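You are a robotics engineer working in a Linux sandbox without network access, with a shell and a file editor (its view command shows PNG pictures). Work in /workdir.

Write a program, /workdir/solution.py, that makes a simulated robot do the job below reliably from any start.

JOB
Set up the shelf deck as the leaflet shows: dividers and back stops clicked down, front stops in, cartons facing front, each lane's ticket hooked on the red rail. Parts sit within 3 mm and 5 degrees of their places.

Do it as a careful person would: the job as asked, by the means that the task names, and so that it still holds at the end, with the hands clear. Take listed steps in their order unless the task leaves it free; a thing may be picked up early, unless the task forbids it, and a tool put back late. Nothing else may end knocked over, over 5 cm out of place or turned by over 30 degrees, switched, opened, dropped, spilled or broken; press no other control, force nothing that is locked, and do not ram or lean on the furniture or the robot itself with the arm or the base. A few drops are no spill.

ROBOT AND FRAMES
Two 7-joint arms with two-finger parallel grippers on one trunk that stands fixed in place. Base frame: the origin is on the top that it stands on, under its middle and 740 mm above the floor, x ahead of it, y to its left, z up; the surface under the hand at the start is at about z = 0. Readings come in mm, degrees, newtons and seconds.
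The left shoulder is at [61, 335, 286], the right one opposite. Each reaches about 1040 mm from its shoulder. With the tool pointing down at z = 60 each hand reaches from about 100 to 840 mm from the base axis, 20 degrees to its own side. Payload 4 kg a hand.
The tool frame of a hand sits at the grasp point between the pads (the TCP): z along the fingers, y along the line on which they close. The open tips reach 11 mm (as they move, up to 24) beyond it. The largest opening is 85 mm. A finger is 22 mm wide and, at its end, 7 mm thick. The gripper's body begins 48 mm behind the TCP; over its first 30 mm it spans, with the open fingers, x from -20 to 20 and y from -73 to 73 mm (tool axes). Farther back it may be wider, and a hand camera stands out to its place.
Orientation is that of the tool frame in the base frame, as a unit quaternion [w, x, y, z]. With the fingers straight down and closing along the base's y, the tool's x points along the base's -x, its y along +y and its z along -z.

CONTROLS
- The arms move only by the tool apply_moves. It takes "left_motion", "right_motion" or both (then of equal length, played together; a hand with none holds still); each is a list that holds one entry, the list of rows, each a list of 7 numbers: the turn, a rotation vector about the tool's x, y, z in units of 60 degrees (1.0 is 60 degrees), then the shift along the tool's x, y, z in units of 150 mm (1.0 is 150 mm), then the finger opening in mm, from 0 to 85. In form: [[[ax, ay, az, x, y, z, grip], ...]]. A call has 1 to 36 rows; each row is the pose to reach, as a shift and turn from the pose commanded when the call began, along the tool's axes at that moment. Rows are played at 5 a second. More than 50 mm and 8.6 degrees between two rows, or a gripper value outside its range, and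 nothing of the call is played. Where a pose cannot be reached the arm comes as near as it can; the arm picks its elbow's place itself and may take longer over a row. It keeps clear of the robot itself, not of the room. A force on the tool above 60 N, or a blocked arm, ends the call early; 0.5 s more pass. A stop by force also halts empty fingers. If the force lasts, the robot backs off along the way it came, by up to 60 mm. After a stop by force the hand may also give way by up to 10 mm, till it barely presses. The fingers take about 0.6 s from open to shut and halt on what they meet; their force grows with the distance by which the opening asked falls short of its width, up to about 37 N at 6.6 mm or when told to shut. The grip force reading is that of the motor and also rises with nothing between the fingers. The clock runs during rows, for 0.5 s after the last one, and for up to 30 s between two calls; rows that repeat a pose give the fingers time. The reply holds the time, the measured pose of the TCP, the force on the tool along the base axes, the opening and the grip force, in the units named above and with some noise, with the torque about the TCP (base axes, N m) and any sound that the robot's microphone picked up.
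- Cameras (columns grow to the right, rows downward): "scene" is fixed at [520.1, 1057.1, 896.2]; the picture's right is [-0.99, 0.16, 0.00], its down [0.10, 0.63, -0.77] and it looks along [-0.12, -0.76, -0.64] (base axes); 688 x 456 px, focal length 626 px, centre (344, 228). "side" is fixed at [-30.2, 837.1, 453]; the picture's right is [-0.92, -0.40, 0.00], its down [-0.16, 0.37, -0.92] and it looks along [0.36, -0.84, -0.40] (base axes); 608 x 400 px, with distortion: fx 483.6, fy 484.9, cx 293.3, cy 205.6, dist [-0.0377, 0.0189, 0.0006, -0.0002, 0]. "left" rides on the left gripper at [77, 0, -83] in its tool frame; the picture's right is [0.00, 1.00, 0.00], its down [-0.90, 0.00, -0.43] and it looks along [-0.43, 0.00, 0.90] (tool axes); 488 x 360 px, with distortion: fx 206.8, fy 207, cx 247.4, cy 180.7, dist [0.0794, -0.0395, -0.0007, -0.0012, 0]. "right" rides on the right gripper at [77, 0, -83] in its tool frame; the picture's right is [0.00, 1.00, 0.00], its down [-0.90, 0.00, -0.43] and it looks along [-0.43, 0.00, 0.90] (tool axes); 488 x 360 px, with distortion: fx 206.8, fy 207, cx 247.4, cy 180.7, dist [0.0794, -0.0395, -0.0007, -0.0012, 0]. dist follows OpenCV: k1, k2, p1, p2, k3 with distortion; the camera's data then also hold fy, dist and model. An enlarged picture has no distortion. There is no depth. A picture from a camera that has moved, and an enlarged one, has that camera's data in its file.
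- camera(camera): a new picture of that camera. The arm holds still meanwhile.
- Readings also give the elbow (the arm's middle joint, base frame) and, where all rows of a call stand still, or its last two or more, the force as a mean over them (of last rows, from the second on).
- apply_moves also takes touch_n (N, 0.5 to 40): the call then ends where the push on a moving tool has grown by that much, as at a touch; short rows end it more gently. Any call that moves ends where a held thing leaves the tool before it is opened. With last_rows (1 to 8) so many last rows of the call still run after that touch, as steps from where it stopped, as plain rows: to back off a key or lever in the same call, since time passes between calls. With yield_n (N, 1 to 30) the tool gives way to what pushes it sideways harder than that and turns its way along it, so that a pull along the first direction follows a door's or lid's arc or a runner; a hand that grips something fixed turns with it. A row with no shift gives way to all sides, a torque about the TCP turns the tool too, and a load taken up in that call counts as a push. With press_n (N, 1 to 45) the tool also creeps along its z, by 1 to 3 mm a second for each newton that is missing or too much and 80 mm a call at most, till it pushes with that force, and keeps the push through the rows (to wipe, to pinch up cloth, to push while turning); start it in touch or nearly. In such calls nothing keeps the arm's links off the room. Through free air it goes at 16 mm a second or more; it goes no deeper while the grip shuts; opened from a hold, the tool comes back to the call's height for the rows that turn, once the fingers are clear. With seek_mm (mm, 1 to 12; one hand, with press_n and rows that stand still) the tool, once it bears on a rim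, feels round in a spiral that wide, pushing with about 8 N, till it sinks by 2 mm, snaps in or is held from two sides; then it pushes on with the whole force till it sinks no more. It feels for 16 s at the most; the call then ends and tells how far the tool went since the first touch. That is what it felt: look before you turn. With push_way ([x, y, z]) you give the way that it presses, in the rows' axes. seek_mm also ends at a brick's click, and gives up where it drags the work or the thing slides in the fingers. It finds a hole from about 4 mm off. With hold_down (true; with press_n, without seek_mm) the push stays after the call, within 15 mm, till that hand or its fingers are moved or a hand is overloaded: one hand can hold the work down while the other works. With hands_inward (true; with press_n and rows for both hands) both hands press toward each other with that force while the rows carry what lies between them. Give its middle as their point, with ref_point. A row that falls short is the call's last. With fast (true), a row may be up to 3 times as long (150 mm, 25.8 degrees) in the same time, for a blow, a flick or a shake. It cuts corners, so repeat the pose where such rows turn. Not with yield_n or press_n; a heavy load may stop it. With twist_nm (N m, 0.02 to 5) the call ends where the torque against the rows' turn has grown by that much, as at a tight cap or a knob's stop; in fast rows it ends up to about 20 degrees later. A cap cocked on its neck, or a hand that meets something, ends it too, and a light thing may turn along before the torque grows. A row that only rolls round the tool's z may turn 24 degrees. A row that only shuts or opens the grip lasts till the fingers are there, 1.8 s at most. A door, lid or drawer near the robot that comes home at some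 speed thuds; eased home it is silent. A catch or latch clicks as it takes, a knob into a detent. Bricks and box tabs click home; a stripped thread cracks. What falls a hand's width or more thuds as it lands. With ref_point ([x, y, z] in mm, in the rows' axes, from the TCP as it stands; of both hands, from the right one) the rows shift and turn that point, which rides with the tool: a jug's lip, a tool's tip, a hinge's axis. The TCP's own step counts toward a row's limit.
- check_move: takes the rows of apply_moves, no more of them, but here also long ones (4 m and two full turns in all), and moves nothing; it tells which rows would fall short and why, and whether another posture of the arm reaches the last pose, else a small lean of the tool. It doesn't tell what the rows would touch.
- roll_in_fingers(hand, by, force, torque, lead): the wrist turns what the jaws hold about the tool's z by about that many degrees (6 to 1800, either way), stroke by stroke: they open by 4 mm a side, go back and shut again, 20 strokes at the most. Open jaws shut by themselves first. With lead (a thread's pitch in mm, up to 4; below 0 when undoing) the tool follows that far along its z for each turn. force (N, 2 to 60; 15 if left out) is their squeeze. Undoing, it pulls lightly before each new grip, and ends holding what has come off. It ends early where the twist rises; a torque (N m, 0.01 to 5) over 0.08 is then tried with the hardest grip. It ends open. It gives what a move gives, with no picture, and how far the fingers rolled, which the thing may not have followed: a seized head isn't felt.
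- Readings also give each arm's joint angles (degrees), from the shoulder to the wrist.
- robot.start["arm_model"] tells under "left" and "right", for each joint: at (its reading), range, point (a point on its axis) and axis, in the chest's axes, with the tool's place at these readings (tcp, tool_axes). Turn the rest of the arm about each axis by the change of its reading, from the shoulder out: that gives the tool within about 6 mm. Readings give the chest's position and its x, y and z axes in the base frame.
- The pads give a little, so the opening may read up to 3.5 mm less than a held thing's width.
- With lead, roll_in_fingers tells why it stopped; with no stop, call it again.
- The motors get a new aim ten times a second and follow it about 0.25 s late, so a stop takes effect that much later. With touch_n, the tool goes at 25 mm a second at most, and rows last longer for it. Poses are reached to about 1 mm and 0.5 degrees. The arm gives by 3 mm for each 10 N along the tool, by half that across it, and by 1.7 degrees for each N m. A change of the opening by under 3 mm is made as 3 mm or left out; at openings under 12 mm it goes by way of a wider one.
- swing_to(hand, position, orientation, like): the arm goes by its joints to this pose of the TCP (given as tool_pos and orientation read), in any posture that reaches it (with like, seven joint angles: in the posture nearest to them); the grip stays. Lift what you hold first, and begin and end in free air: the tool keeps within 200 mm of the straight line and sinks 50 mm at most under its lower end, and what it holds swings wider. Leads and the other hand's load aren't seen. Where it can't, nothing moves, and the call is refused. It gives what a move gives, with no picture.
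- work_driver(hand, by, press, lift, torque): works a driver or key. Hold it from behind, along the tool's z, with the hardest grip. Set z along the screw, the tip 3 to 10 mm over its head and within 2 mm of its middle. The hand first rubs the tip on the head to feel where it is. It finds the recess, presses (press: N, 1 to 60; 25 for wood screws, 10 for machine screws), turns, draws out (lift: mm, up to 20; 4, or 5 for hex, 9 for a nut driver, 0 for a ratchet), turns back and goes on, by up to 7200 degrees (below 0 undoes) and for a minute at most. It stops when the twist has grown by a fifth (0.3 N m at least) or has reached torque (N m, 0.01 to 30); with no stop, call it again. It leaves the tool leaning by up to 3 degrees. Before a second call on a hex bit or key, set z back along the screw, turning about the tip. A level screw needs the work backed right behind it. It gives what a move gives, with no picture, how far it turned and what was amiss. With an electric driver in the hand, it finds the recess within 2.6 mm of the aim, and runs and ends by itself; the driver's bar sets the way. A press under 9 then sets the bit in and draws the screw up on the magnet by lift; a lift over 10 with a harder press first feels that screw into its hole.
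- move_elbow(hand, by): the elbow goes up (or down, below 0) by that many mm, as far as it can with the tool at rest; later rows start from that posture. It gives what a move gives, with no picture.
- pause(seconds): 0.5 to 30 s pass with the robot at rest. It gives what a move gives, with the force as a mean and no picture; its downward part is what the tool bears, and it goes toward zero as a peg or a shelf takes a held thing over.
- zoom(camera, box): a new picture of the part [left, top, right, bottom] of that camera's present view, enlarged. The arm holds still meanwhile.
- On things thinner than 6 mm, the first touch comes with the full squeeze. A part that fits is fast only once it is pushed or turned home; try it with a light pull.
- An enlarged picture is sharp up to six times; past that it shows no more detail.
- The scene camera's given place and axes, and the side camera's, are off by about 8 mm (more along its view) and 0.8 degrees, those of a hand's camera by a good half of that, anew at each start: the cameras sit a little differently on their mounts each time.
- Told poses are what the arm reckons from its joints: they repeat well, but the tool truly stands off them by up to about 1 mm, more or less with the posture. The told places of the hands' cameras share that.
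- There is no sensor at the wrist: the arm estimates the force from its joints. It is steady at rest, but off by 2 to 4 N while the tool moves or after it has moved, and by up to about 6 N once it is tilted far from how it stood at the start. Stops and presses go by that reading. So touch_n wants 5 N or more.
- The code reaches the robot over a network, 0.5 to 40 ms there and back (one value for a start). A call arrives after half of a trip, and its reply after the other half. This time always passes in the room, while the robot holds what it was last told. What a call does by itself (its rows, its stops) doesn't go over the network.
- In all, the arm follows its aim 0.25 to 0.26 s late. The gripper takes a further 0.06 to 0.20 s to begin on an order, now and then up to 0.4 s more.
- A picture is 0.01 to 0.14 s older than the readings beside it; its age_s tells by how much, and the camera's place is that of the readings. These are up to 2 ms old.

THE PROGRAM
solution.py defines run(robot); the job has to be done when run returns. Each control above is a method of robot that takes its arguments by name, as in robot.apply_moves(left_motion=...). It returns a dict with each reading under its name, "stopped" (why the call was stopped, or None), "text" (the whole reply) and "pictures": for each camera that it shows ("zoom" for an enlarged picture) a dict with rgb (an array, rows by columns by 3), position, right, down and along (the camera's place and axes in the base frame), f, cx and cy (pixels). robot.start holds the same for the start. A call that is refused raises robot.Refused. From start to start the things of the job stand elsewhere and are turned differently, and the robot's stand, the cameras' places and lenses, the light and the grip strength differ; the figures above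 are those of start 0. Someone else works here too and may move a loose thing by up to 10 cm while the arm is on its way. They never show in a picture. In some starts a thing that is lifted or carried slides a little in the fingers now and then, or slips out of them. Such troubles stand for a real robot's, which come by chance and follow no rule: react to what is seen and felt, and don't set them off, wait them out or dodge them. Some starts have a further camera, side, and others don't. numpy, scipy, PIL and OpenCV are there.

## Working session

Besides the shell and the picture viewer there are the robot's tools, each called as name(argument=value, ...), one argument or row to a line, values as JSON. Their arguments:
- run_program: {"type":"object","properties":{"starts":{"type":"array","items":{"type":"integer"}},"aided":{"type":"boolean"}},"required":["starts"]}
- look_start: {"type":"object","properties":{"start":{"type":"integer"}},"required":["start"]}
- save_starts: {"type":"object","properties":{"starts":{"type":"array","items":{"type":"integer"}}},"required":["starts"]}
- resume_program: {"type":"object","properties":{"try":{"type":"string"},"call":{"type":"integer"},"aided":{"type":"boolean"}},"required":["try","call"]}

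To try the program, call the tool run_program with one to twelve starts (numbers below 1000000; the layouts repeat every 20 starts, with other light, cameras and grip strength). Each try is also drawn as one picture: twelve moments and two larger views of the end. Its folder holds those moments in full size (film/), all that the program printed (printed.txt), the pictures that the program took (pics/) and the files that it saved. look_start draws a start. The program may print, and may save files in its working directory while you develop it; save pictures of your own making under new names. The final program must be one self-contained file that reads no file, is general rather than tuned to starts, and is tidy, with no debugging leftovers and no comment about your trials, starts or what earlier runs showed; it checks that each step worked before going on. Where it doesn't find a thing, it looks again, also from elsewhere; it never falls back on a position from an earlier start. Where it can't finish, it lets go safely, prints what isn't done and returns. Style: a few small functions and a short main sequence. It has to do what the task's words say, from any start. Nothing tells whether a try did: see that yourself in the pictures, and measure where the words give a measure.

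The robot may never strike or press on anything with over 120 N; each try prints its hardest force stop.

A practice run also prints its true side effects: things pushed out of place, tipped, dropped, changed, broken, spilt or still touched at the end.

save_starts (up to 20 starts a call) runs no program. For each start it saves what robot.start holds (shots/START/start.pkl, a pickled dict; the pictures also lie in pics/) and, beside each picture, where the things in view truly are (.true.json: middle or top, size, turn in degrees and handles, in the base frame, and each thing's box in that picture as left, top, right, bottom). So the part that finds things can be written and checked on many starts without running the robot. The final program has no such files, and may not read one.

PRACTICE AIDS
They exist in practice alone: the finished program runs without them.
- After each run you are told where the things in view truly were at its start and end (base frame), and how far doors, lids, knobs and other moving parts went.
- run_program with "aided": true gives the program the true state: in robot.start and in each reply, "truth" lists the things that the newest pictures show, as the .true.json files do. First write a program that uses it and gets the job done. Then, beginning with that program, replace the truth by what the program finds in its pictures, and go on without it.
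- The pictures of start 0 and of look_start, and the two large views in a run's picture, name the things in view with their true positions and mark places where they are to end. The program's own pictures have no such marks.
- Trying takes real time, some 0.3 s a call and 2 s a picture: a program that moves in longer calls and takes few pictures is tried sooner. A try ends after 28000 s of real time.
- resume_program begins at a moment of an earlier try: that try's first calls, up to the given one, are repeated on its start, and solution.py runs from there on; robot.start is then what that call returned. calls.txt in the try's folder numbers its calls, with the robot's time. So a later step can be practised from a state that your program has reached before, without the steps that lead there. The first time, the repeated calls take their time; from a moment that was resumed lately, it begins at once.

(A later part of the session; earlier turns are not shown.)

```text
ct at 0x7f53936b1010>, <<run_path>.Grasp object at 0x7f53936b10d0>, <<run_path>.Grasp object at 0x7f53936b1190>, <<run_path>.Grasp object at 0x7f53936b1250>, <<run_path>.Grasp object at 0x7f53936b1310>, <<run_path>.Grasp object at 0x7f53936b13d0>, <<run_path>.Grasp object at 0x7f53936b1490>, <<run_path>.Grasp object at 0x7f53936b1550>, <<run_path>.Grasp object at 0x7f53936b1610>, <<run_path>.Grasp object at 0x7f53936b16d0>, <<run_path>.Grasp object at 0x7f53936b1790>, <<run_path>.Grasp object at 0x7f53936b1850>, <<run_path>.Grasp object at 0x7f53936b1910>, <<run_path>.Grasp object at 0x7f53936b19d0>, <<run_path>.Grasp object at 0x7f53936b1a90>, <<run_path>.Grasp object at 0x7f53936b1b50>, <<run_path>.Grasp object at 0x7f53936b1c10>, <<run_path>.Grasp object at 0x7f53936b1cd0>, <<run_path>.Grasp object at 0x7f53936b1d90>,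 <<run_path>.Grasp object at 0x7f53936b1e50>, <<run_path>.Grasp object at 0x7f53936b1f10>, <<run_path>.Grasp object at 0x7f53936b1fd0>, <<run_path>.Grasp object at 0x7f53936b2090>, <<run_path>.Grasp object at 0x7f53936b2150>, <<run_path>.Grasp object at 0x7f53936b2210>, <<run_path>.Grasp object at 0x7f53936b22d0>, <<run_path>.Grasp object at 0x7f53936b2390>, <<run_path>.Grasp object at 0x7f53936b2450>, <<run_path>.Grasp object at 0x7f53936b2510>, <<run_path>.Grasp object at 0x7f53936b25d0>, <<run_path>.Grasp object at 0x7f53936b2690>, <<run_path>.Grasp object at 0x7f53936b2750>, <<run_path>.Grasp object at 0x7f53936b2810>, <<run_path>.Grasp object at 0x7f53936b28d0>, <<run_path>.Grasp object at 0x7f53936b2990>, <<run_path>.Grasp object at 0x7f53936b2a50>, <<run_path>.Grasp object at 0x7f53936b2b10>, <<run_path>.Grasp object at 0x7f53936b2bd0>, <<run_path>.Grasp object at 0x7f53936b2c90>, <<run_path>.Grasp object at 0x7f53936b2d50>, <<run_path>.Grasp object at 0x7f53936b2e10>, <<run_path>.Grasp object at 0x7f53936b2ed0>, <<run_path>.Grasp object at 0x7f53936b2f90>, <<run_path>.Grasp object at 0x7f53936b3050>, <<run_path>.Grasp object at 0x7f53936b3110>, <<run_path>.Grasp object at 0x7f53936b31d0>, <<run_path>.Grasp object at 0x7f53936b3290>, <<run_path>.Grasp object at 0x7f53936b3350>, <<run_path>.Grasp object at 0x7f53936b3410>, <<run_path>.Grasp object at 0x7f53936b34d0>, <<run_path>.Grasp object at 0x7f53936b3590>, <<run_path>.Grasp object at 0x7f53936b3650>, <<run_path>.Grasp object at 0x7f53936b3710>, <<run_path>.Grasp object at 0x7f53936b37d0>], hover=(0, 28), gate=(0, 12), clicks=True, soft=False, prints=(), flips=(), two_sided=True)

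start 25: the program crashed; ended at 309 s after 239 calls; force stops 0; side effects: none; picture: runs/020_start25/film.png
truly, at the start (base frame, mm): front stop middle [330.0, -177.0, 28.0], turned -97.0 degrees; serum carton middle [396.0, -342.0, 50.0], turned -95.0 degrees; serum carton middle [586.0, -186.0, 50.0], turned -66.0 degrees; price ticket middle [178.0, -130.0, 39.0], turned -70.0 degrees; front stop middle [320.0, -255.0, 28.0], turned -97.0 degrees; serum carton middle [424.0, -105.0, 50.0], turned -67.0 degrees; serum carton middle [472.0, -249.0, 50.0], turned -118.0 degrees; price ticket middle [205.0, -203.0, 39.0], turned -70.0 degrees; front stop middle [311.0, -332.0, 28.0], turned -97.0 degrees; serum carton middle [396.0, -211.0, 50.0], turned -81.0 degrees; serum carton middle [493.0, -37.0, 50.0], turned -94.0 degrees; price ticket middle [151.0, -57.0, 39.0], turned -70.0 degrees; lane divider middle [233.0, 235.0, 29.0], turned -104.0 degrees; lane divider middle [272.0, 306.0, 29.0], turned -89.0 degrees; lane divider middle [330.0, 347.0, 29.0], turned -90.0 degrees; lane divider middle [196.0, 386.0, 29.0], turned -89.0 degrees
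truly, at the end (base frame, mm): front stop middle [330.0, -177.0, 28.0], turned -97.0 degrees; serum carton middle [396.0, -342.0, 50.0], turned -95.0 degrees; serum carton middle [586.0, -186.0, 50.0], turned -66.0 degrees; price ticket middle [178.0, -130.0, 39.0], turned -70.0 degrees; front stop middle [320.0, -255.0, 28.0], turned -97.0 degrees; serum carton middle [424.0, -105.0, 50.0], turned -67.0 degrees; serum carton middle [472.0, -249.0, 50.0], turned -118.0 degrees; price ticket middle [205.0, -203.0, 39.0], turned -70.0 degrees; front stop middle [311.0, -332.0, 28.0], turned -97.0 degrees; serum carton middle [396.0, -211.0, 50.0], turned -81.0 degrees; serum carton middle [493.0, -37.0, 50.0], turned -94.0 degrees; price ticket middle [151.0, -57.0, 39.0], turned -70.0 degrees; lane divider middle [353.0, 38.0, 63.0], turned -90.0 degrees; lane divider middle [353.0, 102.0, 63.0], turned -90.0 degrees; lane divider middle [353.0, 166.0, 63.0], turned -90.0 degrees; lane divider middle [185.0, 386.0, 29.0], turned -89.0 degrees
ct at 0x7effc1511010>, <<run_path>.Grasp object at 0x7effc15110d0>, <<run_path>.Grasp object at 0x7effc1511190>, <<run_path>.Grasp object at 0x7effc1511250>, <<run_path>.Grasp object at 0x7effc1511310>, <<run_path>.Grasp object at 0x7effc15113d0>, <<run_path>.Grasp object at 0x7effc1511490>, <<run_path>.Grasp object at 0x7effc1511550>, <<run_path>.Grasp object at 0x7effc1511610>, <<run_path>.Grasp object at 0x7effc15116d0>, <<run_path>.Grasp object at 0x7effc1511790>, <<run_path>.Grasp object at 0x7effc1511850>, <<run_path>.Grasp object at 0x7effc1511910>, <<run_path>.Grasp object at 0x7effc15119d0>, <<run_path>.Grasp object at 0x7effc1511a90>, <<run_path>.Grasp object at 0x7effc1511b50>, <<run_path>.Grasp object at 0x7effc1511c10>,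 <<run_path>.Grasp object at 0x7effc1511cd0>, <<run_path>.Grasp object at 0x7effc1511d90>, <<run_path>.Grasp object at 0x7effc1511e50>, <<run_path>.Grasp object at 0x7effc1511f10>, <<run_path>.Grasp object at 0x7effc1511fd0>, <<run_path>.Grasp object at 0x7effc1512090>, <<run_path>.Grasp object at 0x7effc1512150>, <<run_path>.Grasp object at 0x7effc1512210>, <<run_path>.Grasp object at 0x7effc15122d0>, <<run_path>.Grasp object at 0x7effc1512390>, <<run_path>.Grasp object at 0x7effc1512450>, <<run_path>.Grasp object at 0x7effc1512510>, <<run_path>.Grasp object at 0x7effc15125d0>, <<run_path>.Grasp object at 0x7effc1512690>, <<run_path>.Grasp object at 0x7effc1512750>, <<run_path>.Grasp object at 0x7effc1512810>, <<run_path>.Grasp object at 0x7effc15128d0>, <<run_path>.Grasp object at 0x7effc1512990>, <<run_path>.Grasp object at 0x7effc1512a50>, <<run_path>.Grasp object at 0x7effc1512b10>, <<run_path>.Grasp object at 0x7effc1512bd0>, <<run_path>.Grasp object at 0x7effc1512c90>, <<run_path>.Grasp object at 0x7effc1512d50>, <<run_path>.Grasp object at 0x7effc1512e10>, <<run_path>.Grasp object at 0x7effc1512ed0>, <<run_path>.Grasp object at 0x7effc1512f90>, <<run_path>.Grasp object at 0x7effc1513050>, <<run_path>.Grasp object at 0x7effc1513110>, <<run_path>.Grasp object at 0x7effc15131d0>, <<run_path>.Grasp object at 0x7effc1513290>, <<run_path>.Grasp object at 0x7effc1513350>, <<run_path>.Grasp object at 0x7effc1513410>, <<run_path>.Grasp object at 0x7effc15134d0>, <<run_path>.Grasp object at 0x7effc1513590>, <<run_path>.Grasp object at 0x7effc1513650>, <<run_path>.Grasp object at 0x7effc1513710>, <<run_path>.Grasp object at 0x7effc15137d0>], hover=(0, 28), gate=(0, 12), clicks=True, soft=False, prints=(), flips=(), two_sided=True)

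start 26: the program crashed; ended at 224 s after 175 calls; force stops 0; side effects: none; picture: runs/020_start26/film.png
truly, at the start (base frame, mm): front stop middle [332.0, -26.0, 28.0], turned -91.0 degrees; serum carton middle [403.0, -199.0, 50.0], turned -125.0 degrees; serum carton middle [483.0, -116.0, 50.0], turned -87.0 degrees; price ticket middle [148.0, -75.0, 39.0], turned -61.0 degrees; front stop middle [330.0, -104.0, 28.0], turned -91.0 degrees; serum carton middle [483.0, 100.0, 50.0], turned -87.0 degrees; serum carton middle [561.0, -209.0, 50.0], turned -94.0 degrees; price ticket middle [186.0, -144.0, 39.0], turned -61.0 degrees; front stop middle [329.0, -182.0, 28.0], turned -91.0 degrees; serum carton middle [398.0, -13.0, 50.0], turned -114.0 degrees; serum carton middle [488.0, -25.0, 50.0], turned -104.0 degrees; price ticket middle [111.0, -7.0, 39.0], turned -61.0 degrees; lane divider middle [295.0, 325.0, 29.0], turned -89.0 degrees; lane divider middle [340.0, 363.0, 29.0], turned -90.0 degrees; lane divider middle [322.0, 432.0, 29.0], turned -91.0 degrees; lane divider middle [289.0, 512.0, 29.0], turned -113.0 degrees
truly, at the end (base frame, mm): front stop middle [332.0, -26.0, 28.0], turned -91.0 degrees; serum carton middle [403.0, -199.0, 50.0], turned -125.0 degrees; serum carton middle [483.0, -116.0, 50.0], turned -87.0 degrees; price ticket middle [148.0, -75.0, 39.0], turned -61.0 degrees; front stop middle [330.0, -104.0, 28.0], turned -91.0 degrees; serum carton middle [483.0, 100.0, 50.0], turned -87.0 degrees; serum carton middle [561.0, -209.0, 50.0], turned -94.0 degrees; price ticket middle [186.0, -144.0, 39.0], turned -61.0 degrees; front stop middle [329.0, -182.0, 28.0], turned -91.0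 degrees; serum carton middle [398.0, -13.0, 50.0], turned -114.0 degrees; serum carton middle [488.0, -25.0, 50.0], turned -104.0 degrees; price ticket middle [111.0, -7.0, 39.0], turned -61.0 degrees; lane divider middle [295.0, 325.0, 29.0], turned -89.0 degrees; lane divider middle [338.0, 367.0, 29.0], turned -89.0 degrees; lane divider middle [353.0, 266.0, 63.0], turned -90.0 degrees; lane divider middle [353.0, 202.0, 63.0], turned -90.0 degrees
ct at 0x7f0ed901d010>, <<run_path>.Grasp object at 0x7f0ed901d0d0>, <<run_path>.Grasp object at 0x7f0ed901d190>, <<run_path>.Grasp object at 0x7f0ed901d250>, <<run_path>.Grasp object at 0x7f0ed901d310>, <<run_path>.Grasp object at 0x7f0ed901d3d0>, <<run_path>.Grasp object at 0x7f0ed901d490>, <<run_path>.Grasp object at 0x7f0ed901d550>, <<run_path>.Grasp object at 0x7f0ed901d610>, <<run_path>.Grasp object at 0x7f0ed901d6d0>, <<run_path>.Grasp object at 0x7f0ed901d790>, <<run_path>.Grasp object at 0x7f0ed901d850>, <<run_path>.Grasp object at 0x7f0ed901d910>, <<run_path>.Grasp object at 0x7f0ed901d9d0>, <<run_path>.Grasp object at 0x7f0ed901da90>, <<run_path>.Grasp object at 0x7f0ed901db50>, <<run_path>.Grasp object at 0x7f0ed901dc10>, <<run_path>.Grasp object at 0x7f0ed901dcd0>, <<run_path>.Grasp object at 0x7f0ed901dd90>, <<run_path>.Grasp object at 0x7f0ed901de50>, <<run_path>.Grasp object at 0x7f0ed901df10>, <<run_path>.Grasp object at 0x7f0ed901dfd0>, <<run_path>.Grasp object at 0x7f0ed901e090>, <<run_path>.Grasp object at 0x7f0ed901e150>, <<run_path>.Grasp object at 0x7f0ed901e210>, <<run_path>.Grasp object at 0x7f0ed901e2d0>, <<run_path>.Grasp object at 0x7f0ed901e390>, <<run_path>.Grasp object at 0x7f0ed901e450>, <<run_path>.Grasp object at 0x7f0ed901e510>, <<run_path>.Grasp object at 0x7f0ed901e5d0>, <<run_path>.Grasp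 object at 0x7f0ed901e690>, <<run_path>.Grasp object at 0x7f0ed901e750>, <<run_path>.Grasp object at 0x7f0ed901e810>, <<run_path>.Grasp object at 0x7f0ed901e8d0>, <<run_path>.Grasp object at 0x7f0ed901e990>, <<run_path>.Grasp object at 0x7f0ed901ea50>, <<run_path>.Grasp object at 0x7f0ed901eb10>, <<run_path>.Grasp object at 0x7f0ed901ebd0>, <<run_path>.Grasp object at 0x7f0ed901ec90>, <<run_path>.Grasp object at 0x7f0ed901ed50>, <<run_path>.Grasp object at 0x7f0ed901ee10>, <<run_path>.Grasp object at 0x7f0ed901eed0>, <<run_path>.Grasp object at 0x7f0ed901ef90>, <<run_path>.Grasp object at 0x7f0ed901f050>, <<run_path>.Grasp object at 0x7f0ed901f110>, <<run_path>.Grasp object at 0x7f0ed901f1d0>, <<run_path>.Grasp object at 0x7f0ed901f290>, <<run_path>.Grasp object at 0x7f0ed901f350>, <<run_path>.Grasp object at 0x7f0ed901f410>, <<run_path>.Grasp object at 0x7f0ed901f4d0>, <<run_path>.Grasp object at 0x7f0ed901f590>, <<run_path>.Grasp object at 0x7f0ed901f650>, <<run_path>.Grasp object at 0x7f0ed901f710>, <<run_path>.Grasp object at 0x7f0ed901f7d0>], hover=(0, 28), gate=(0, 12), clicks=True, soft=False, prints=(), flips=(), two_sided=True)

start 30: the program ran to its end; ended at 658 s after 556 calls; force stops 0; side effects: none; picture: runs/020_start30/film.png
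truly, at the start (base frame, mm): front stop middle [316.0, -137.0, 28.0], turned -80.0 degrees; serum carton middle [405.0, -314.0, 50.0], turned -96.0 degrees; serum carton middle [495.0, -206.0, 50.0], turned -100.0 degrees; price ticket middle [187.0, -224.0, 39.0], turned -71.0 degrees; front stop middle [329.0, -214.0, 28.0], turned -80.0 degrees; serum carton middle [411.0, -121.0, 50.0], turned -106.0 degrees; serum carton middle [531.0, -302.0, 50.0], turned -93.0 degrees; price ticket middle [212.0, -298.0, 39.0], turned -71.0 degrees; front stop middle [342.0, -291.0, 28.0], turned -80.0 degrees; serum carton middle [417.0, -207.0, 50.0], turned -102.0 degrees; serum carton middle [489.0, -5.0, 50.0], turned -99.0 degrees; price ticket middle [162.0, -150.0, 39.0], turned -71.0 degrees; lane divider middle [223.0, 222.0, 29.0], turned -101.0 degrees; lane divider middle [244.0, 284.0, 29.0], turned -93.0 degrees; lane divider middle [333.0, 326.0, 29.0], turned -90.0 degrees; lane divider middle [317.0, 434.0, 29.0], turned -64.0 degrees
truly, at the end (base frame, mm): front stop middle [291.0, 135.0, 45.0], turned -90.0 degrees; serum carton middle [405.0, -314.0, 50.0], turned -96.0 degrees; serum carton middle [346.0, 134.0, 84.0], turned 90.0 degrees; price ticket middle [187.0, -224.0, 39.0], turned -71.0 degrees; front stop middle [291.0, 70.0, 45.0], turned 90.0 degrees; serum carton middle [411.0, -121.0, 50.0], turned -106.0 degrees; serum carton middle [531.0, -302.0, 50.0], turned -93.0 degrees; price ticket middle [212.0, -298.0, 39.0], turned -71.0 degrees; front stop middle [291.0, 6.0, 45.0], turned -90.0 degrees; serum carton middle [417.0, -207.0, 50.0], turned -102.0 degrees; serum carton middle [383.0, 310.0, 50.0], turned -90.0 degrees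; price ticket middle [162.0, -150.0, 39.0], turned -71.0 degrees; lane divider middle [353.0, 38.0, 63.0], turned -90.0 degrees; lane divider middle [353.0, -26.0, 63.0], turned -90.0 degrees; lane divider middle [353.0, 166.0, 63.0], turned -90.0 degrees; lane divider middle [353.0, 102.0, 63.0], turned -90.0 degrees
Stopped, as the right arm was held up. Not done: blue carton, green carton, pink carton, blue carton, green carton, pink ticket, blue ticket, green ticket

start 32: the program crashed; ended at 289 s after 241 calls; force stops 0; side effects: none; picture: runs/020_start32/film.png
truly, at the start (base frame, mm): front stop middle [334.0, -102.0, 28.0], turned -101.0 degrees; serum carton middle [417.0, -321.0, 50.0], turned -79.0 degrees; serum carton middle [561.0, -202.0, 50.0], turned -123.0 degrees; price ticket middle [181.0, -189.0, 39.0], turned -113.0 degrees; front stop middle [319.0, -178.0, 28.0], turned -101.0 degrees; serum carton middle [410.0, -97.0, 50.0], turned -71.0 degrees; serum carton middle [475.0, -277.0, 50.0], turned -94.0 degrees; price ticket middle [150.0, -261.0, 39.0], turned -113.0 degrees; front stop middle [304.0, -255.0, 28.0], turned -101.0 degrees; serum carton middle [416.0, -186.0, 50.0], turned -70.0 degrees; serum carton middle [489.0, -87.0, 50.0], turned -62.0 degrees; price ticket middle [212.0, -118.0, 39.0], turned -113.0 degrees; lane divider middle [304.0, 234.0, 29.0], turned -78.0 degrees; lane divider middle [314.0, 307.0, 29.0], turned -92.0 degrees; lane divider middle [287.0, 355.0, 29.0], turned -96.0 degrees; lane divider middle [318.0, 424.0, 29.0], turned -93.0 degrees
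truly, at the end (base frame, mm): front stop middle [334.0, -102.0, 28.0], turned -101.0 degrees; serum carton middle [417.0, -321.0, 50.0], turned -79.0 degrees; serum carton middle [561.0, -202.0, 50.0], turned -123.0 degrees; price ticket middle [181.0, -189.0, 39.0], turned -113.0 degrees; front stop middle [319.0, -178.0, 28.0], turned -101.0 degrees; serum carton middle [410.0, -97.0, 50.0], turned -71.0 degrees; serum carton middle [475.0, -277.0, 50.0], turned -94.0 degrees; price ticket middle [150.0, -261.0, 39.0], turned -113.0 degrees; front stop middle [304.0, -255.0, 28.0], turned -101.0 degrees; serum carton middle [416.0, -186.0, 50.0], turned -70.0 degrees; serum carton middle [489.0, -87.0, 50.0], turned -62.0 degrees; price ticket middle [212.0, -118.0, 39.0], turned -113.0 degrees; lane divider middle [353.0, 38.0, 63.0], turned -90.0 degrees; lane divider middle [353.0, 102.0, 63.0], turned -90.0 degrees; lane divider middle [281.0, 357.0, 29.0], turned -97.0 degrees; lane divider middle [353.0, 166.0, 63.0], turned -90.0 degrees
ct at 0x7fc7f4955010>, <<run_path>.Grasp object at 0x7fc7f49550d0>, <<run_path>.Grasp object at 0x7fc7f4955190>, <<run_path>.Grasp object at 0x7fc7f4955250>, <<run_path>.Grasp object at 0x7fc7f4955310>, <<run_path>.Grasp object at 0x7fc7f49553d0>, <<run_path>.Grasp object at 0x7fc7f4955490>, <<run_path>.Grasp object at 0x7fc7f4955550>, <<run_path>.Grasp object at 0x7fc7f4955610>, <<run_path>.Grasp object at 0x7fc7f49556d0>, <<run_path>.Grasp object at 0x7fc7f4955790>, <<run_path>.Grasp object at 0x7fc7f4955850>, <<run_path>.Grasp object at 0x7fc7f4955910>, <<run_path>.Grasp object at 0x7fc7f49559d0>, <<run_path>.Grasp object at 0x7fc7f4955a90>, <<run_path>.Grasp object at 0x7fc7f4955b50>, <<run_path>.Grasp object at 0x7fc7f4955c10>,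 <<run_path>.Grasp object at 0x7fc7f4955cd0>, <<run_path>.Grasp object at 0x7fc7f4955d90>, <<run_path>.Grasp object at 0x7fc7f4955e50>, <<run_path>.Grasp object at 0x7fc7f4955f10>, <<run_path>.Grasp object at 0x7fc7f4955fd0>, <<run_path>.Grasp object at 0x7fc7f4956090>, <<run_path>.Grasp object at 0x7fc7f4956150>, <<run_path>.Grasp object at 0x7fc7f4956210>, <<run_path>.Grasp object at 0x7fc7f49562d0>, <<run_path>.Grasp object at 0x7fc7f4956390>, <<run_path>.Grasp object at 0x7fc7f4956450>, <<run_path>.Grasp object at 0x7fc7f4956510>, <<run_path>.Grasp object at 0x7fc7f49565d0>, <<run_path>.Grasp object at 0x7fc7f4956690>, <<run_path>.Grasp object at 0x7fc7f4956750>, <<run_path>.Grasp object at 0x7fc7f4956810>, <<run_path>.Grasp object at 0x7fc7f49568d0>, <<run_path>.Grasp object at 0x7fc7f4956990>, <<run_path>.Grasp object at 0x7fc7f4956a50>, <<run_path>.Grasp object at 0x7fc7f4956b10>, <<run_path>.Grasp object at 0x7fc7f4956bd0>, <<run_path>.Grasp object at 0x7fc7f4956c90>, <<run_path>.Grasp object at 0x7fc7f4956d50>, <<run_path>.Grasp object at 0x7fc7f4956e10>, <<run_path>.Grasp object at 0x7fc7f4956ed0>, <<run_path>.Grasp object at 0x7fc7f4956f90>, <<run_path>.Grasp object at 0x7fc7f4957050>, <<run_path>.Grasp object at 0x7fc7f4957110>, <<run_path>.Grasp object at 0x7fc7f49571d0>, <<run_path>.Grasp object at 0x7fc7f4957290>, <<run_path>.Grasp object at 0x7fc7f4957350>, <<run_path>.Grasp object at 0x7fc7f4957410>, <<run_path>.Grasp object at 0x7fc7f49574d0>, <<run_path>.Grasp object at 0x7fc7f4957590>, <<run_path>.Grasp object at 0x7fc7f4957650>, <<run_path>.Grasp object at 0x7fc7f4957710>, <<run_path>.Grasp object at 0x7fc7f49577d0>], hover=(0, 28), gate=(0, 12), clicks=True, soft=False, prints=(), flips=(), two_sided=True)

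start 33: the program ran to its end; ended at 185 s after 131 calls; force stops 0; side effects: none; picture: runs/020_start33/film.png
truly, at the start (base frame, mm): front stop middle [313.0, -142.0, 28.0], turned -88.0 degrees; serum carton middle [411.0, -324.0, 50.0], turned -120.0 degrees; serum carton middle [577.0, -177.0, 50.0], turned -71.0 degrees; price ticket middle [215.0, -216.0, 39.0], turned -94.0 degrees; front stop middle [316.0, -220.0, 28.0], turned -88.0 degrees; serum carton middle [428.0, -96.0, 50.0], turned -95.0 degrees; serum carton middle [494.0, -211.0, 50.0], turned -80.0 degrees; price ticket middle [208.0, -293.0, 39.0], turned -94.0 degrees; front stop middle [319.0, -298.0, 28.0], turned -88.0 degrees; serum carton middle [391.0, -186.0, 50.0], turned -94.0 degrees; serum carton middle [485.0, -115.0, 50.0], turned -89.0 degrees; price ticket middle [221.0, -138.0, 39.0], turned -94.0 degrees; lane divider middle [215.0, 247.0, 29.0], turned -79.0 degrees; lane divider middle [333.0, 313.0, 29.0], turned -89.0 degrees; lane divider middle [285.0, 359.0, 29.0], turned -89.0 degrees; lane divider middle [298.0, 409.0, 29.0], turned -84.0 degrees
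truly, at the end (base frame, mm): front stop middle [313.0, -142.0, 28.0], turned -88.0 degrees; serum carton middle [411.0, -324.0, 50.0], turned -120.0 degrees; serum carton middle [577.0, -177.0, 50.0], turned -71.0 degrees; price ticket middle [215.0, -216.0, 39.0], turned -94.0 degrees; front stop middle [316.0, -220.0, 28.0], turned -88.0 degrees; serum carton middle [428.0, -96.0, 50.0], turned -95.0 degrees; serum carton middle [494.0, -211.0, 50.0], turned -80.0 degrees; price ticket middle [208.0, -293.0, 39.0], turned -94.0 degrees; front stop middle [319.0, -298.0, 28.0], turned -88.0 degrees; serum carton middle [391.0, -186.0, 50.0], turned -94.0 degrees; serum carton middle [485.0, -115.0, 50.0], turned -89.0 degrees; price ticket middle [221.0, -138.0, 39.0], turned -94.0 degrees; lane divider middle [215.0, 247.0, 29.0], turned -79.0 degrees; lane divider middle [333.0, 313.0, 29.0], turned -89.0 degrees; lane divider middle [285.0, 359.0, 29.0], turned -89.0 degrees; lane divider middle [298.0, 409.0, 29.0], turned -84.0 degrees
  return _methods._mean(a, axis=axis, dtype=dtype,
  ret = ret.dtype.type(ret / rcount)
Stopped, as the leaflet cannot be read. Not done: the whole job

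start 34: the program crashed; ended at 215 s after 152 calls; force stops 0; side effects: none; picture: runs/020_start34/film.png
truly, at the start (base frame, mm): front stop middle [201.0, -33.0, 28.0], turned -87.0 degrees; serum carton middle [369.0, -193.0, 50.0], turned -88.0 degrees; serum carton middle [493.0, 2.0, 50.0], turned -93.0 degrees; price ticket middle [113.0, -95.0, 39.0], turned -86.0 degrees; front stop middle [204.0, -111.0, 28.0], turned -87.0 degrees; serum carton middle [290.0, -6.0, 50.0], turned -106.0 degrees; serum carton middle [521.0, -156.0, 50.0], turned -90.0 degrees; price ticket middle [118.0, -173.0, 39.0], turned -86.0 degrees; front stop middle [208.0, -188.0, 28.0], turned -87.0 degrees; serum carton middle [274.0, -84.0, 50.0], turned -76.0 degrees; serum carton middle [350.0, -90.0, 50.0], turned -67.0 degrees; price ticket middle [107.0, -18.0, 39.0], turned -86.0 degrees; lane divider middle [241.0, 336.0, 29.0], turned -84.0 degrees; lane divider middle [283.0, 401.0, 29.0], turned -83.0 degrees; lane divider middle [252.0, 450.0, 29.0], turned -89.0 degrees; lane divider middle [229.0, 532.0, 29.0], turned -84.0 degrees
truly, at the end (base frame, mm): front stop middle [201.0, -33.0, 28.0], turned -87.0 degrees; serum carton middle [369.0, -193.0, 50.0], turned -88.0 degrees; serum carton middle [493.0, 2.0, 50.0], turned -93.0 degrees; price ticket middle [113.0, -95.0, 39.0], turned -86.0 degrees; front stop middle [204.0, -111.0, 28.0], turned -87.0 degrees; serum carton middle [290.0, -6.0, 50.0], turned -106.0 degrees; serum carton middle [521.0, -156.0, 50.0], turned -90.0 degrees; price ticket middle [118.0, -173.0, 39.0], turned -86.0 degrees; front stop middle [208.0, -188.0, 28.0], turned -87.0 degrees; serum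 carton middle [274.0, -84.0, 50.0], turned -76.0 degrees; serum carton middle [350.0, -90.0, 50.0], turned -67.0 degrees; price ticket middle [107.0, -18.0, 39.0], turned -86.0 degrees; lane divider middle [241.0, 336.0, 29.0], turned -84.0 degrees; lane divider middle [284.0, 290.0, 29.0], turned -93.0 degrees; lane divider middle [252.0, 450.0, 29.0], turned -89.0 degrees; lane divider middle [303.0, 266.0, 63.0], turned -90.0 degrees
ct at 0x7f1bccedd010>, <<run_path>.Grasp object at 0x7f1bccedd0d0>, <<run_path>.Grasp object at 0x7f1bccedd190>, <<run_path>.Grasp object at 0x7f1bccedd250>, <<run_path>.Grasp object at 0x7f1bccedd310>, <<run_path>.Grasp object at 0x7f1bccedd3d0>, <<run_path>.Grasp object at 0x7f1bccedd490>, <<run_path>.Grasp object at 0x7f1bccedd550>, <<run_path>.Grasp object at 0x7f1bccedd610>, <<run_path>.Grasp object at 0x7f1bccedd6d0>, <<run_path>.Grasp object at 0x7f1bccedd790>, <<run_path>.Grasp object at 0x7f1bccedd850>, <<run_path>.Grasp object at 0x7f1bccedd910>, <<run_path>.Grasp object at 0x7f1bccedd9d0>, <<run_path>.Grasp object at 0x7f1bccedda90>, <<run_path>.Grasp object at 0x7f1bcceddb50>, <<run_path>.Grasp object at 0x7f1bcceddc10>, <<run_path>.Grasp object at 0x7f1bcceddcd0>, <<run_path>.Grasp object at 0x7f1bcceddd90>, <<run_path>.Grasp object at 0x7f1bccedde50>, <<run_path>.Grasp object at 0x7f1bcceddf10>, <<run_path>.Grasp object at 0x7f1bcceddfd0>, <<run_path>.Grasp object at 0x7f1bccede090>, <<run_path>.Grasp object at 0x7f1bccede150>, <<run_path>.Grasp object at 0x7f1bccede210>, <<run_path>.Grasp object at 0x7f1bccede2d0>, <<run_path>.Grasp object at 0x7f1bccede390>, <<run_path>.Grasp object at 0x7f1bccede450>, <<run_path>.Grasp object at 0x7f1bccede510>, <<run_path>.Grasp object at 0x7f1bccede5d0>, <<run_path>.Grasp object at 0x7f1bccede690>,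 <<run_path>.Grasp object at 0x7f1bccede750>, <<run_path>.Grasp object at 0x7f1bccede810>, <<run_path>.Grasp object at 0x7f1bccede8d0>, <<run_path>.Grasp object at 0x7f1bccede990>, <<run_path>.Grasp object at 0x7f1bccedea50>, <<run_path>.Grasp object at 0x7f1bccedeb10>, <<run_path>.Grasp object at 0x7f1bccedebd0>, <<run_path>.Grasp object at 0x7f1bccedec90>, <<run_path>.Grasp object at 0x7f1bcceded50>, <<run_path>.Grasp object at 0x7f1bccedee10>, <<run_path>.Grasp object at 0x7f1bccedeed0>, <<run_path>.Grasp object at 0x7f1bccedef90>, <<run_path>.Grasp object at 0x7f1bccedf050>, <<run_path>.Grasp object at 0x7f1bccedf110>, <<run_path>.Grasp object at 0x7f1bccedf1d0>, <<run_path>.Grasp object at 0x7f1bccedf290>, <<run_path>.Grasp object at 0x7f1bccedf350>, <<run_path>.Grasp object at 0x7f1bccedf410>, <<run_path>.Grasp object at 0x7f1bccedf4d0>, <<run_path>.Grasp object at 0x7f1bccedf590>, <<run_path>.Grasp object at 0x7f1bccedf650>, <<run_path>.Grasp object at 0x7f1bccedf710>, <<run_path>.Grasp object at 0x7f1bccedf7d0>], hover=(0, 28), gate=(0, 12), clicks=True, soft=False, prints=(), flips=(), two_sided=True)

start 37: the program crashed; ended at 234 s after 179 calls; force stops 0; side effects: none; picture: runs/020_start37/film.png
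truly, at the start (base frame, mm): front stop middle [295.0, -151.0, 28.0], turned -96.0 degrees; serum carton middle [406.0, -329.0, 50.0], turned -78.0 degrees; serum carton middle [554.0, -177.0, 50.0], turned -91.0 degrees; price ticket middle [153.0, -145.0, 39.0], turned -119.0 degrees; front stop middle [287.0, -229.0, 28.0], turned -96.0 degrees; serum carton middle [401.0, -116.0, 50.0], turned -119.0 degrees; serum carton middle [495.0, -313.0, 50.0], turned -84.0 degrees; price ticket middle [116.0, -214.0, 39.0], turned -119.0 degrees; front stop middle [278.0, -306.0, 28.0], turned -96.0 degrees; serum carton middle [419.0, -247.0, 50.0], turned -104.0 degrees; serum carton middle [479.0, -140.0, 50.0], turned -56.0 degrees; price ticket middle [190.0, -77.0, 39.0], turned -119.0 degrees; lane divider middle [343.0, 253.0, 29.0], turned -96.0 degrees; lane divider middle [296.0, 307.0, 29.0], turned -89.0 degrees; lane divider middle [293.0, 349.0, 29.0], turned -86.0 degrees; lane divider middle [273.0, 402.0, 29.0], turned -85.0 degrees
truly, at the end (base frame, mm): front stop middle [295.0, -151.0, 28.0], turned -96.0 degrees; serum carton middle [406.0, -329.0, 50.0], turned -78.0 degrees; serum carton middle [554.0, -177.0, 50.0], turned -91.0 degrees; price ticket middle [153.0, -145.0, 39.0], turned -119.0 degrees; front stop middle [287.0, -229.0, 28.0], turned -96.0 degrees; serum carton middle [401.0, -116.0, 50.0], turned -119.0 degrees; serum carton middle [495.0, -313.0, 50.0], turned -84.0 degrees; price ticket middle [116.0, -214.0, 39.0], turned -119.0 degrees; front stop middle [278.0, -306.0, 28.0], turned -96.0 degrees; serum carton middle [419.0, -247.0, 50.0], turned -104.0 degrees; serum carton middle [479.0, -140.0, 50.0], turned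 -56.0 degrees; price ticket middle [190.0, -77.0, 39.0], turned -119.0 degrees; lane divider middle [353.0, 166.0, 63.0], turned -90.0 degrees; lane divider middle [353.0, 102.0, 63.0], turned -90.0 degrees; lane divider middle [284.0, 349.0, 29.0], turned -86.0 degrees; lane divider middle [273.0, 402.0, 29.0], turned -85.0 degrees
ct at 0x7fbfda025010>, <<run_path>.Grasp object at 0x7fbfda0250d0>, <<run_path>.Grasp object at 0x7fbfda025190>, <<run_path>.Grasp object at 0x7fbfda025250>, <<run_path>.Grasp object at 0x7fbfda025310>, <<run_path>.Grasp object at 0x7fbfda0253d0>, <<run_path>.Grasp object at 0x7fbfda025490>, <<run_path>.Grasp object at 0x7fbfda025550>, <<run_path>.Grasp object at 0x7fbfda025610>, <<run_path>.Grasp object at 0x7fbfda0256d0>, <<run_path>.Grasp object at 0x7fbfda025790>, <<run_path>.Grasp object at 0x7fbfda025850>, <<run_path>.Grasp object at 0x7fbfda025910>, <<run_path>.Grasp object at 0x7fbfda0259d0>, <<run_path>.Grasp object at 0x7fbfda025a90>, <<run_path>.Grasp object at 0x7fbfda025b50>, <<run_path>.Grasp object at 0x7fbfda025c10>, <<run_path>.Grasp object at 0x7fbfda025cd0>, <<run_path>.Grasp object at 0x7fbfda025d90>, <<run_path>.Grasp object at 0x7fbfda025e50>, <<run_path>.Grasp object at 0x7fbfda025f10>, <<run_path>.Grasp object at 0x7fbfda025fd0>, <<run_path>.Grasp object at 0x7fbfda026090>, <<run_path>.Grasp object at 0x7fbfda026150>, <<run_path>.Grasp object at 0x7fbfda026210>, <<run_path>.Grasp object at 0x7fbfda0262d0>, <<run_path>.Grasp object at 0x7fbfda026390>, <<run_path>.Grasp object at 0x7fbfda026450>, <<run_path>.Grasp object at 0x7fbfda026510>, <<run_path>.Grasp object at 0x7fbfda0265d0>, <<run_path>.Grasp object at 0x7fbfda026690>, <<run_path>.Grasp object at 0x7fbfda026750>, <<run_path>.Grasp object at 0x7fbfda026810>, <<run_path>.Grasp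 object at 0x7fbfda0268d0>, <<run_path>.Grasp object at 0x7fbfda026990>, <<run_path>.Grasp object at 0x7fbfda026a50>, <<run_path>.Grasp object at 0x7fbfda026b10>, <<run_path>.Grasp object at 0x7fbfda026bd0>, <<run_path>.Grasp object at 0x7fbfda026c90>, <<run_path>.Grasp object at 0x7fbfda026d50>, <<run_path>.Grasp object at 0x7fbfda026e10>, <<run_path>.Grasp object at 0x7fbfda026ed0>, <<run_path>.Grasp object at 0x7fbfda026f90>, <<run_path>.Grasp object at 0x7fbfda027050>, <<run_path>.Grasp object at 0x7fbfda027110>, <<run_path>.Grasp object at 0x7fbfda0271d0>, <<run_path>.Grasp object at 0x7fbfda027290>, <<run_path>.Grasp object at 0x7fbfda027350>, <<run_path>.Grasp object at 0x7fbfda027410>, <<run_path>.Grasp object at 0x7fbfda0274d0>, <<run_path>.Grasp object at 0x7fbfda027590>, <<run_path>.Grasp object at 0x7fbfda027650>, <<run_path>.Grasp object at 0x7fbfda027710>, <<run_path>.Grasp object at 0x7fbfda0277d0>], hover=(0, 28), gate=(0, 12), clicks=True, soft=False, prints=(), flips=(), two_sided=True)

start 38: the program crashed; ended at 173 s after 120 calls; force stops 0; side effects: none; picture: runs/020_start38/film.png
truly, at the start (base frame, mm): front stop middle [290.0, -120.0, 28.0], turned -109.0 degrees; serum carton middle [379.0, -290.0, 50.0], turned -99.0 degrees; serum carton middle [531.0, -88.0, 50.0], turned -127.0 degrees; price ticket middle [116.0, -54.0, 39.0], turned -84.0 degrees; front stop middle [264.0, -194.0, 28.0], turned -109.0 degrees; serum carton middle [371.0, -62.0, 50.0], turned -79.0 degrees; serum carton middle [429.0, -211.0, 50.0], turned -116.0 degrees; price ticket middle [124.0, -131.0, 39.0], turned -84.0 degrees; front stop middle [239.0, -268.0, 28.0], turned -109.0 degrees; serum carton middle [365.0,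 -161.0, 50.0], turned -86.0 degrees; serum carton middle [539.0, 3.0, 50.0], turned -92.0 degrees; price ticket middle [107.0, 24.0, 39.0], turned -84.0 degrees; lane divider middle [203.0, 273.0, 29.0], turned -86.0 degrees; lane divider middle [268.0, 345.0, 29.0], turned -95.0 degrees; lane divider middle [221.0, 391.0, 29.0], turned -83.0 degrees; lane divider middle [245.0, 455.0, 29.0], turned -109.0 degrees
truly, at the end (base frame, mm): front stop middle [290.0, -120.0, 28.0], turned -109.0 degrees; serum carton middle [379.0, -290.0, 50.0], turned -99.0 degrees; serum carton middle [531.0, -88.0, 50.0], turned -127.0 degrees; price ticket middle [116.0, -54.0, 39.0], turned -84.0 degrees; front stop middle [264.0, -194.0, 28.0], turned -109.0 degrees; serum carton middle [371.0, -62.0, 50.0], turned -79.0 degrees; serum carton middle [429.0, -211.0, 50.0], turned -116.0 degrees; price ticket middle [124.0, -131.0, 39.0], turned -84.0 degrees; front stop middle [239.0, -268.0, 28.0], turned -109.0 degrees; serum carton middle [365.0, -161.0, 50.0], turned -86.0 degrees; serum carton middle [539.0, 3.0, 50.0], turned -92.0 degrees; price ticket middle [107.0, 24.0, 39.0], turned -84.0 degrees; lane divider middle [202.0, 270.0, 29.0], turned -89.0 degrees; lane divider middle [262.0, 308.0, 9.0], turned -104.0 degrees; lane divider middle [221.0, 391.0, 29.0], turned -83.0 degrees; lane divider middle [245.0, 455.0, 29.0], turned -109.0 degrees
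ct at 0x7fb5ed225010>, <<run_path>.Grasp object at 0x7fb5ed2250d0>, <<run_path>.Grasp object at 0x7fb5ed225190>, <<run_path>.Grasp object at 0x7fb5ed225250>, <<run_path>.Grasp object at 0x7fb5ed225310>, <<run_path>.Grasp object at 0x7fb5ed2253d0>, <<run_path>.Grasp object at 0x7fb5ed225490>, <<run_path>.Grasp object at 0x7fb5ed225550>, <<run_path>.Grasp object at 0x7fb5ed225610>, <<run_path>.Grasp object at 0x7fb5ed2256d0>, <<run_path>.Grasp object at 0x7fb5ed225790>, <<run_path>.Grasp object at 0x7fb5ed225850>, <<run_path>.Grasp object at 0x7fb5ed225910>, <<run_path>.Grasp object at 0x7fb5ed2259d0>, <<run_path>.Grasp object at 0x7fb5ed225a90>, <<run_path>.Grasp object at 0x7fb5ed225b50>, <<run_path>.Grasp object at 0x7fb5ed225c10>, <<run_path>.Grasp object at 0x7fb5ed225cd0>, <<run_path>.Grasp object at 0x7fb5ed225d90>, <<run_path>.Grasp object at 0x7fb5ed225e50>, <<run_path>.Grasp object at 0x7fb5ed225f10>, <<run_path>.Grasp object at 0x7fb5ed225fd0>, <<run_path>.Grasp object at 0x7fb5ed226090>, <<run_path>.Grasp object at 0x7fb5ed226150>, <<run_path>.Grasp object at 0x7fb5ed226210>, <<run_path>.Grasp object at 0x7fb5ed2262d0>, <<run_path>.Grasp object at 0x7fb5ed226390>, <<run_path>.Grasp object at 0x7fb5ed226450>, <<run_path>.Grasp object at 0x7fb5ed226510>, <<run_path>.Grasp object at 0x7fb5ed2265d0>, <<run_path>.Grasp object at 0x7fb5ed226690>, <<run_path>.Grasp object at 0x7fb5ed226750>, <<run_path>.Grasp object at 0x7fb5ed226810>, <<run_path>.Grasp object at 0x7fb5ed2268d0>, <<run_path>.Grasp object at 0x7fb5ed226990>, <<run_path>.Grasp object at 0x7fb5ed226a50>, <<run_path>.Grasp object at 0x7fb5ed226b10>, <<run_path>.Grasp object at 0x7fb5ed226bd0>, <<run_path>.Grasp object at 0x7fb5ed226c90>, <<run_path>.Grasp object at 0x7fb5ed226d50>, <<run_path>.Grasp object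 at 0x7fb5ed226e10>, <<run_path>.Grasp object at 0x7fb5ed226ed0>, <<run_path>.Grasp object at 0x7fb5ed226f90>, <<run_path>.Grasp object at 0x7fb5ed227050>, <<run_path>.Grasp object at 0x7fb5ed227110>, <<run_path>.Grasp object at 0x7fb5ed2271d0>, <<run_path>.Grasp object at 0x7fb5ed227290>, <<run_path>.Grasp object at 0x7fb5ed227350>, <<run_path>.Grasp object at 0x7fb5ed227410>, <<run_path>.Grasp object at 0x7fb5ed2274d0>, <<run_path>.Grasp object at 0x7fb5ed227590>, <<run_path>.Grasp object at 0x7fb5ed227650>, <<run_path>.Grasp object at 0x7fb5ed227710>, <<run_path>.Grasp object at 0x7fb5ed2277d0>], hover=(0, 28), gate=(0, 12), clicks=True, soft=False, prints=(), flips=(), two_sided=True)

start 39: the program crashed; ended at 169 s after 122 calls; force stops 0; side effects: none; picture: runs/020_start39/film.png
truly, at the start (base frame, mm): front stop middle [295.0, -105.0, 28.0], turned -88.0 degrees; serum carton middle [433.0, -292.0, 50.0], turned -90.0 degrees; serum carton middle [490.0, -195.0, 50.0], turned -117.0 degrees; price ticket middle [225.0, -230.0, 39.0], turned -92.0 degrees; front stop middle [298.0, -183.0, 28.0], turned -88.0 degrees; serum carton middle [498.0, -26.0, 50.0], turned -99.0 degrees; serum carton middle [559.0, -277.0, 50.0], turned -101.0 degrees; price ticket middle [222.0, -308.0, 39.0], turned -92.0 degrees; front stop middle [301.0, -261.0, 28.0], turned -88.0 degrees; serum carton middle [412.0, -194.0, 50.0], turned -71.0 degrees; serum carton middle [482.0, -114.0, 50.0], turned -98.0 degrees; price ticket middle [228.0, -152.0, 39.0], turned -92.0 degrees; lane divider middle [305.0, 218.0, 29.0], turned -93.0 degrees; lane divider middle [245.0, 291.0, 29.0], turned -88.0 degrees; lane divider middle [282.0,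 357.0, 29.0], turned -86.0 degrees; lane divider middle [334.0, 421.0, 29.0], turned -67.0 degrees
truly, at the end (base frame, mm): front stop middle [295.0, -105.0, 28.0], turned -88.0 degrees; serum carton middle [433.0, -292.0, 50.0], turned -90.0 degrees; serum carton middle [490.0, -195.0, 50.0], turned -117.0 degrees; price ticket middle [225.0, -230.0, 39.0], turned -92.0 degrees; front stop middle [298.0, -183.0, 28.0], turned -88.0 degrees; serum carton middle [498.0, -26.0, 50.0], turned -99.0 degrees; serum carton middle [559.0, -277.0, 50.0], turned -101.0 degrees; price ticket middle [222.0, -308.0, 39.0], turned -92.0 degrees; front stop middle [301.0, -261.0, 28.0], turned -88.0 degrees; serum carton middle [412.0, -194.0, 50.0], turned -71.0 degrees; serum carton middle [482.0, -114.0, 50.0], turned -98.0 degrees; price ticket middle [228.0, -152.0, 39.0], turned -92.0 degrees; lane divider middle [294.0, 219.0, 29.0], turned -94.0 degrees; lane divider middle [245.0, 291.0, 29.0], turned -88.0 degrees; lane divider middle [282.0, 357.0, 29.0], turned -86.0 degrees; lane divider middle [334.0, 421.0, 29.0], turned -67.0 degrees
ct at 0x7f17d9ddd010>, <<run_path>.Grasp object at 0x7f17d9ddd0d0>, <<run_path>.Grasp object at 0x7f17d9ddd190>, <<run_path>.Grasp object at 0x7f17d9ddd250>, <<run_path>.Grasp object at 0x7f17d9ddd310>, <<run_path>.Grasp object at 0x7f17d9ddd3d0>, <<run_path>.Grasp object at 0x7f17d9ddd490>, <<run_path>.Grasp object at 0x7f17d9ddd550>, <<run_path>.Grasp object at 0x7f17d9ddd610>, <<run_path>.Grasp object at 0x7f17d9ddd6d0>, <<run_path>.Grasp object at 0x7f17d9ddd790>, <<run_path>.Grasp object at 0x7f17d9ddd850>, <<run_path>.Grasp object at 0x7f17d9ddd910>, <<run_path>.Grasp object at 0x7f17d9ddd9d0>, <<run_path>.Grasp object at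 0x7f17d9ddda90>, <<run_path>.Grasp object at 0x7f17d9dddb50>, <<run_path>.Grasp object at 0x7f17d9dddc10>, <<run_path>.Grasp object at 0x7f17d9dddcd0>, <<run_path>.Grasp object at 0x7f17d9dddd90>, <<run_path>.Grasp object at 0x7f17d9ddde50>, <<run_path>.Grasp object at 0x7f17d9dddf10>, <<run_path>.Grasp object at 0x7f17d9dddfd0>, <<run_path>.Grasp object at 0x7f17d9dde090>, <<run_path>.Grasp object at 0x7f17d9dde150>, <<run_path>.Grasp object at 0x7f17d9dde210>, <<run_path>.Grasp object at 0x7f17d9dde2d0>, <<run_path>.Grasp object at 0x7f17d9dde390>, <<run_path>.Grasp object at 0x7f17d9dde450>, <<run_path>.Grasp object at 0x7f17d9dde510>, <<run_path>.Grasp object at 0x7f17d9dde5d0>, <<run_path>.Grasp object at 0x7f17d9dde690>, <<run_path>.Grasp object at 0x7f17d9dde750>, <<run_path>.Grasp object at 0x7f17d9dde810>, <<run_path>.Grasp object at 0x7f17d9dde8d0>, <<run_path>.Grasp object at 0x7f17d9dde990>, <<run_path>.Grasp object at 0x7f17d9ddea50>, <<run_path>.Grasp object at 0x7f17d9ddeb10>, <<run_path>.Grasp object at 0x7f17d9ddebd0>, <<run_path>.Grasp object at 0x7f17d9ddec90>, <<run_path>.Grasp object at 0x7f17d9dded50>, <<run_path>.Grasp object at 0x7f17d9ddee10>, <<run_path>.Grasp object at 0x7f17d9ddeed0>, <<run_path>.Grasp object at 0x7f17d9ddef90>, <<run_path>.Grasp object at 0x7f17d9ddf050>, <<run_path>.Grasp object at 0x7f17d9ddf110>, <<run_path>.Grasp object at 0x7f17d9ddf1d0>, <<run_path>.Grasp object at 0x7f17d9ddf290>, <<run_path>.Grasp object at 0x7f17d9ddf350>, <<run_path>.Grasp object at 0x7f17d9ddf410>, <<run_path>.Grasp object at 0x7f17d9ddf4d0>, <<run_path>.Grasp object at 0x7f17d9ddf590>, <<run_path>.Grasp object at 0x7f17d9ddf650>, <<run_path>.Grasp object at 0x7f17d9ddf710>, <<run_path>.Grasp object at 0x7f17d9ddf7d0>], hover=(0, 28), gate=(0, 12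), clicks=True, soft=False, prints=(), flips=(), two_sided=True)
```

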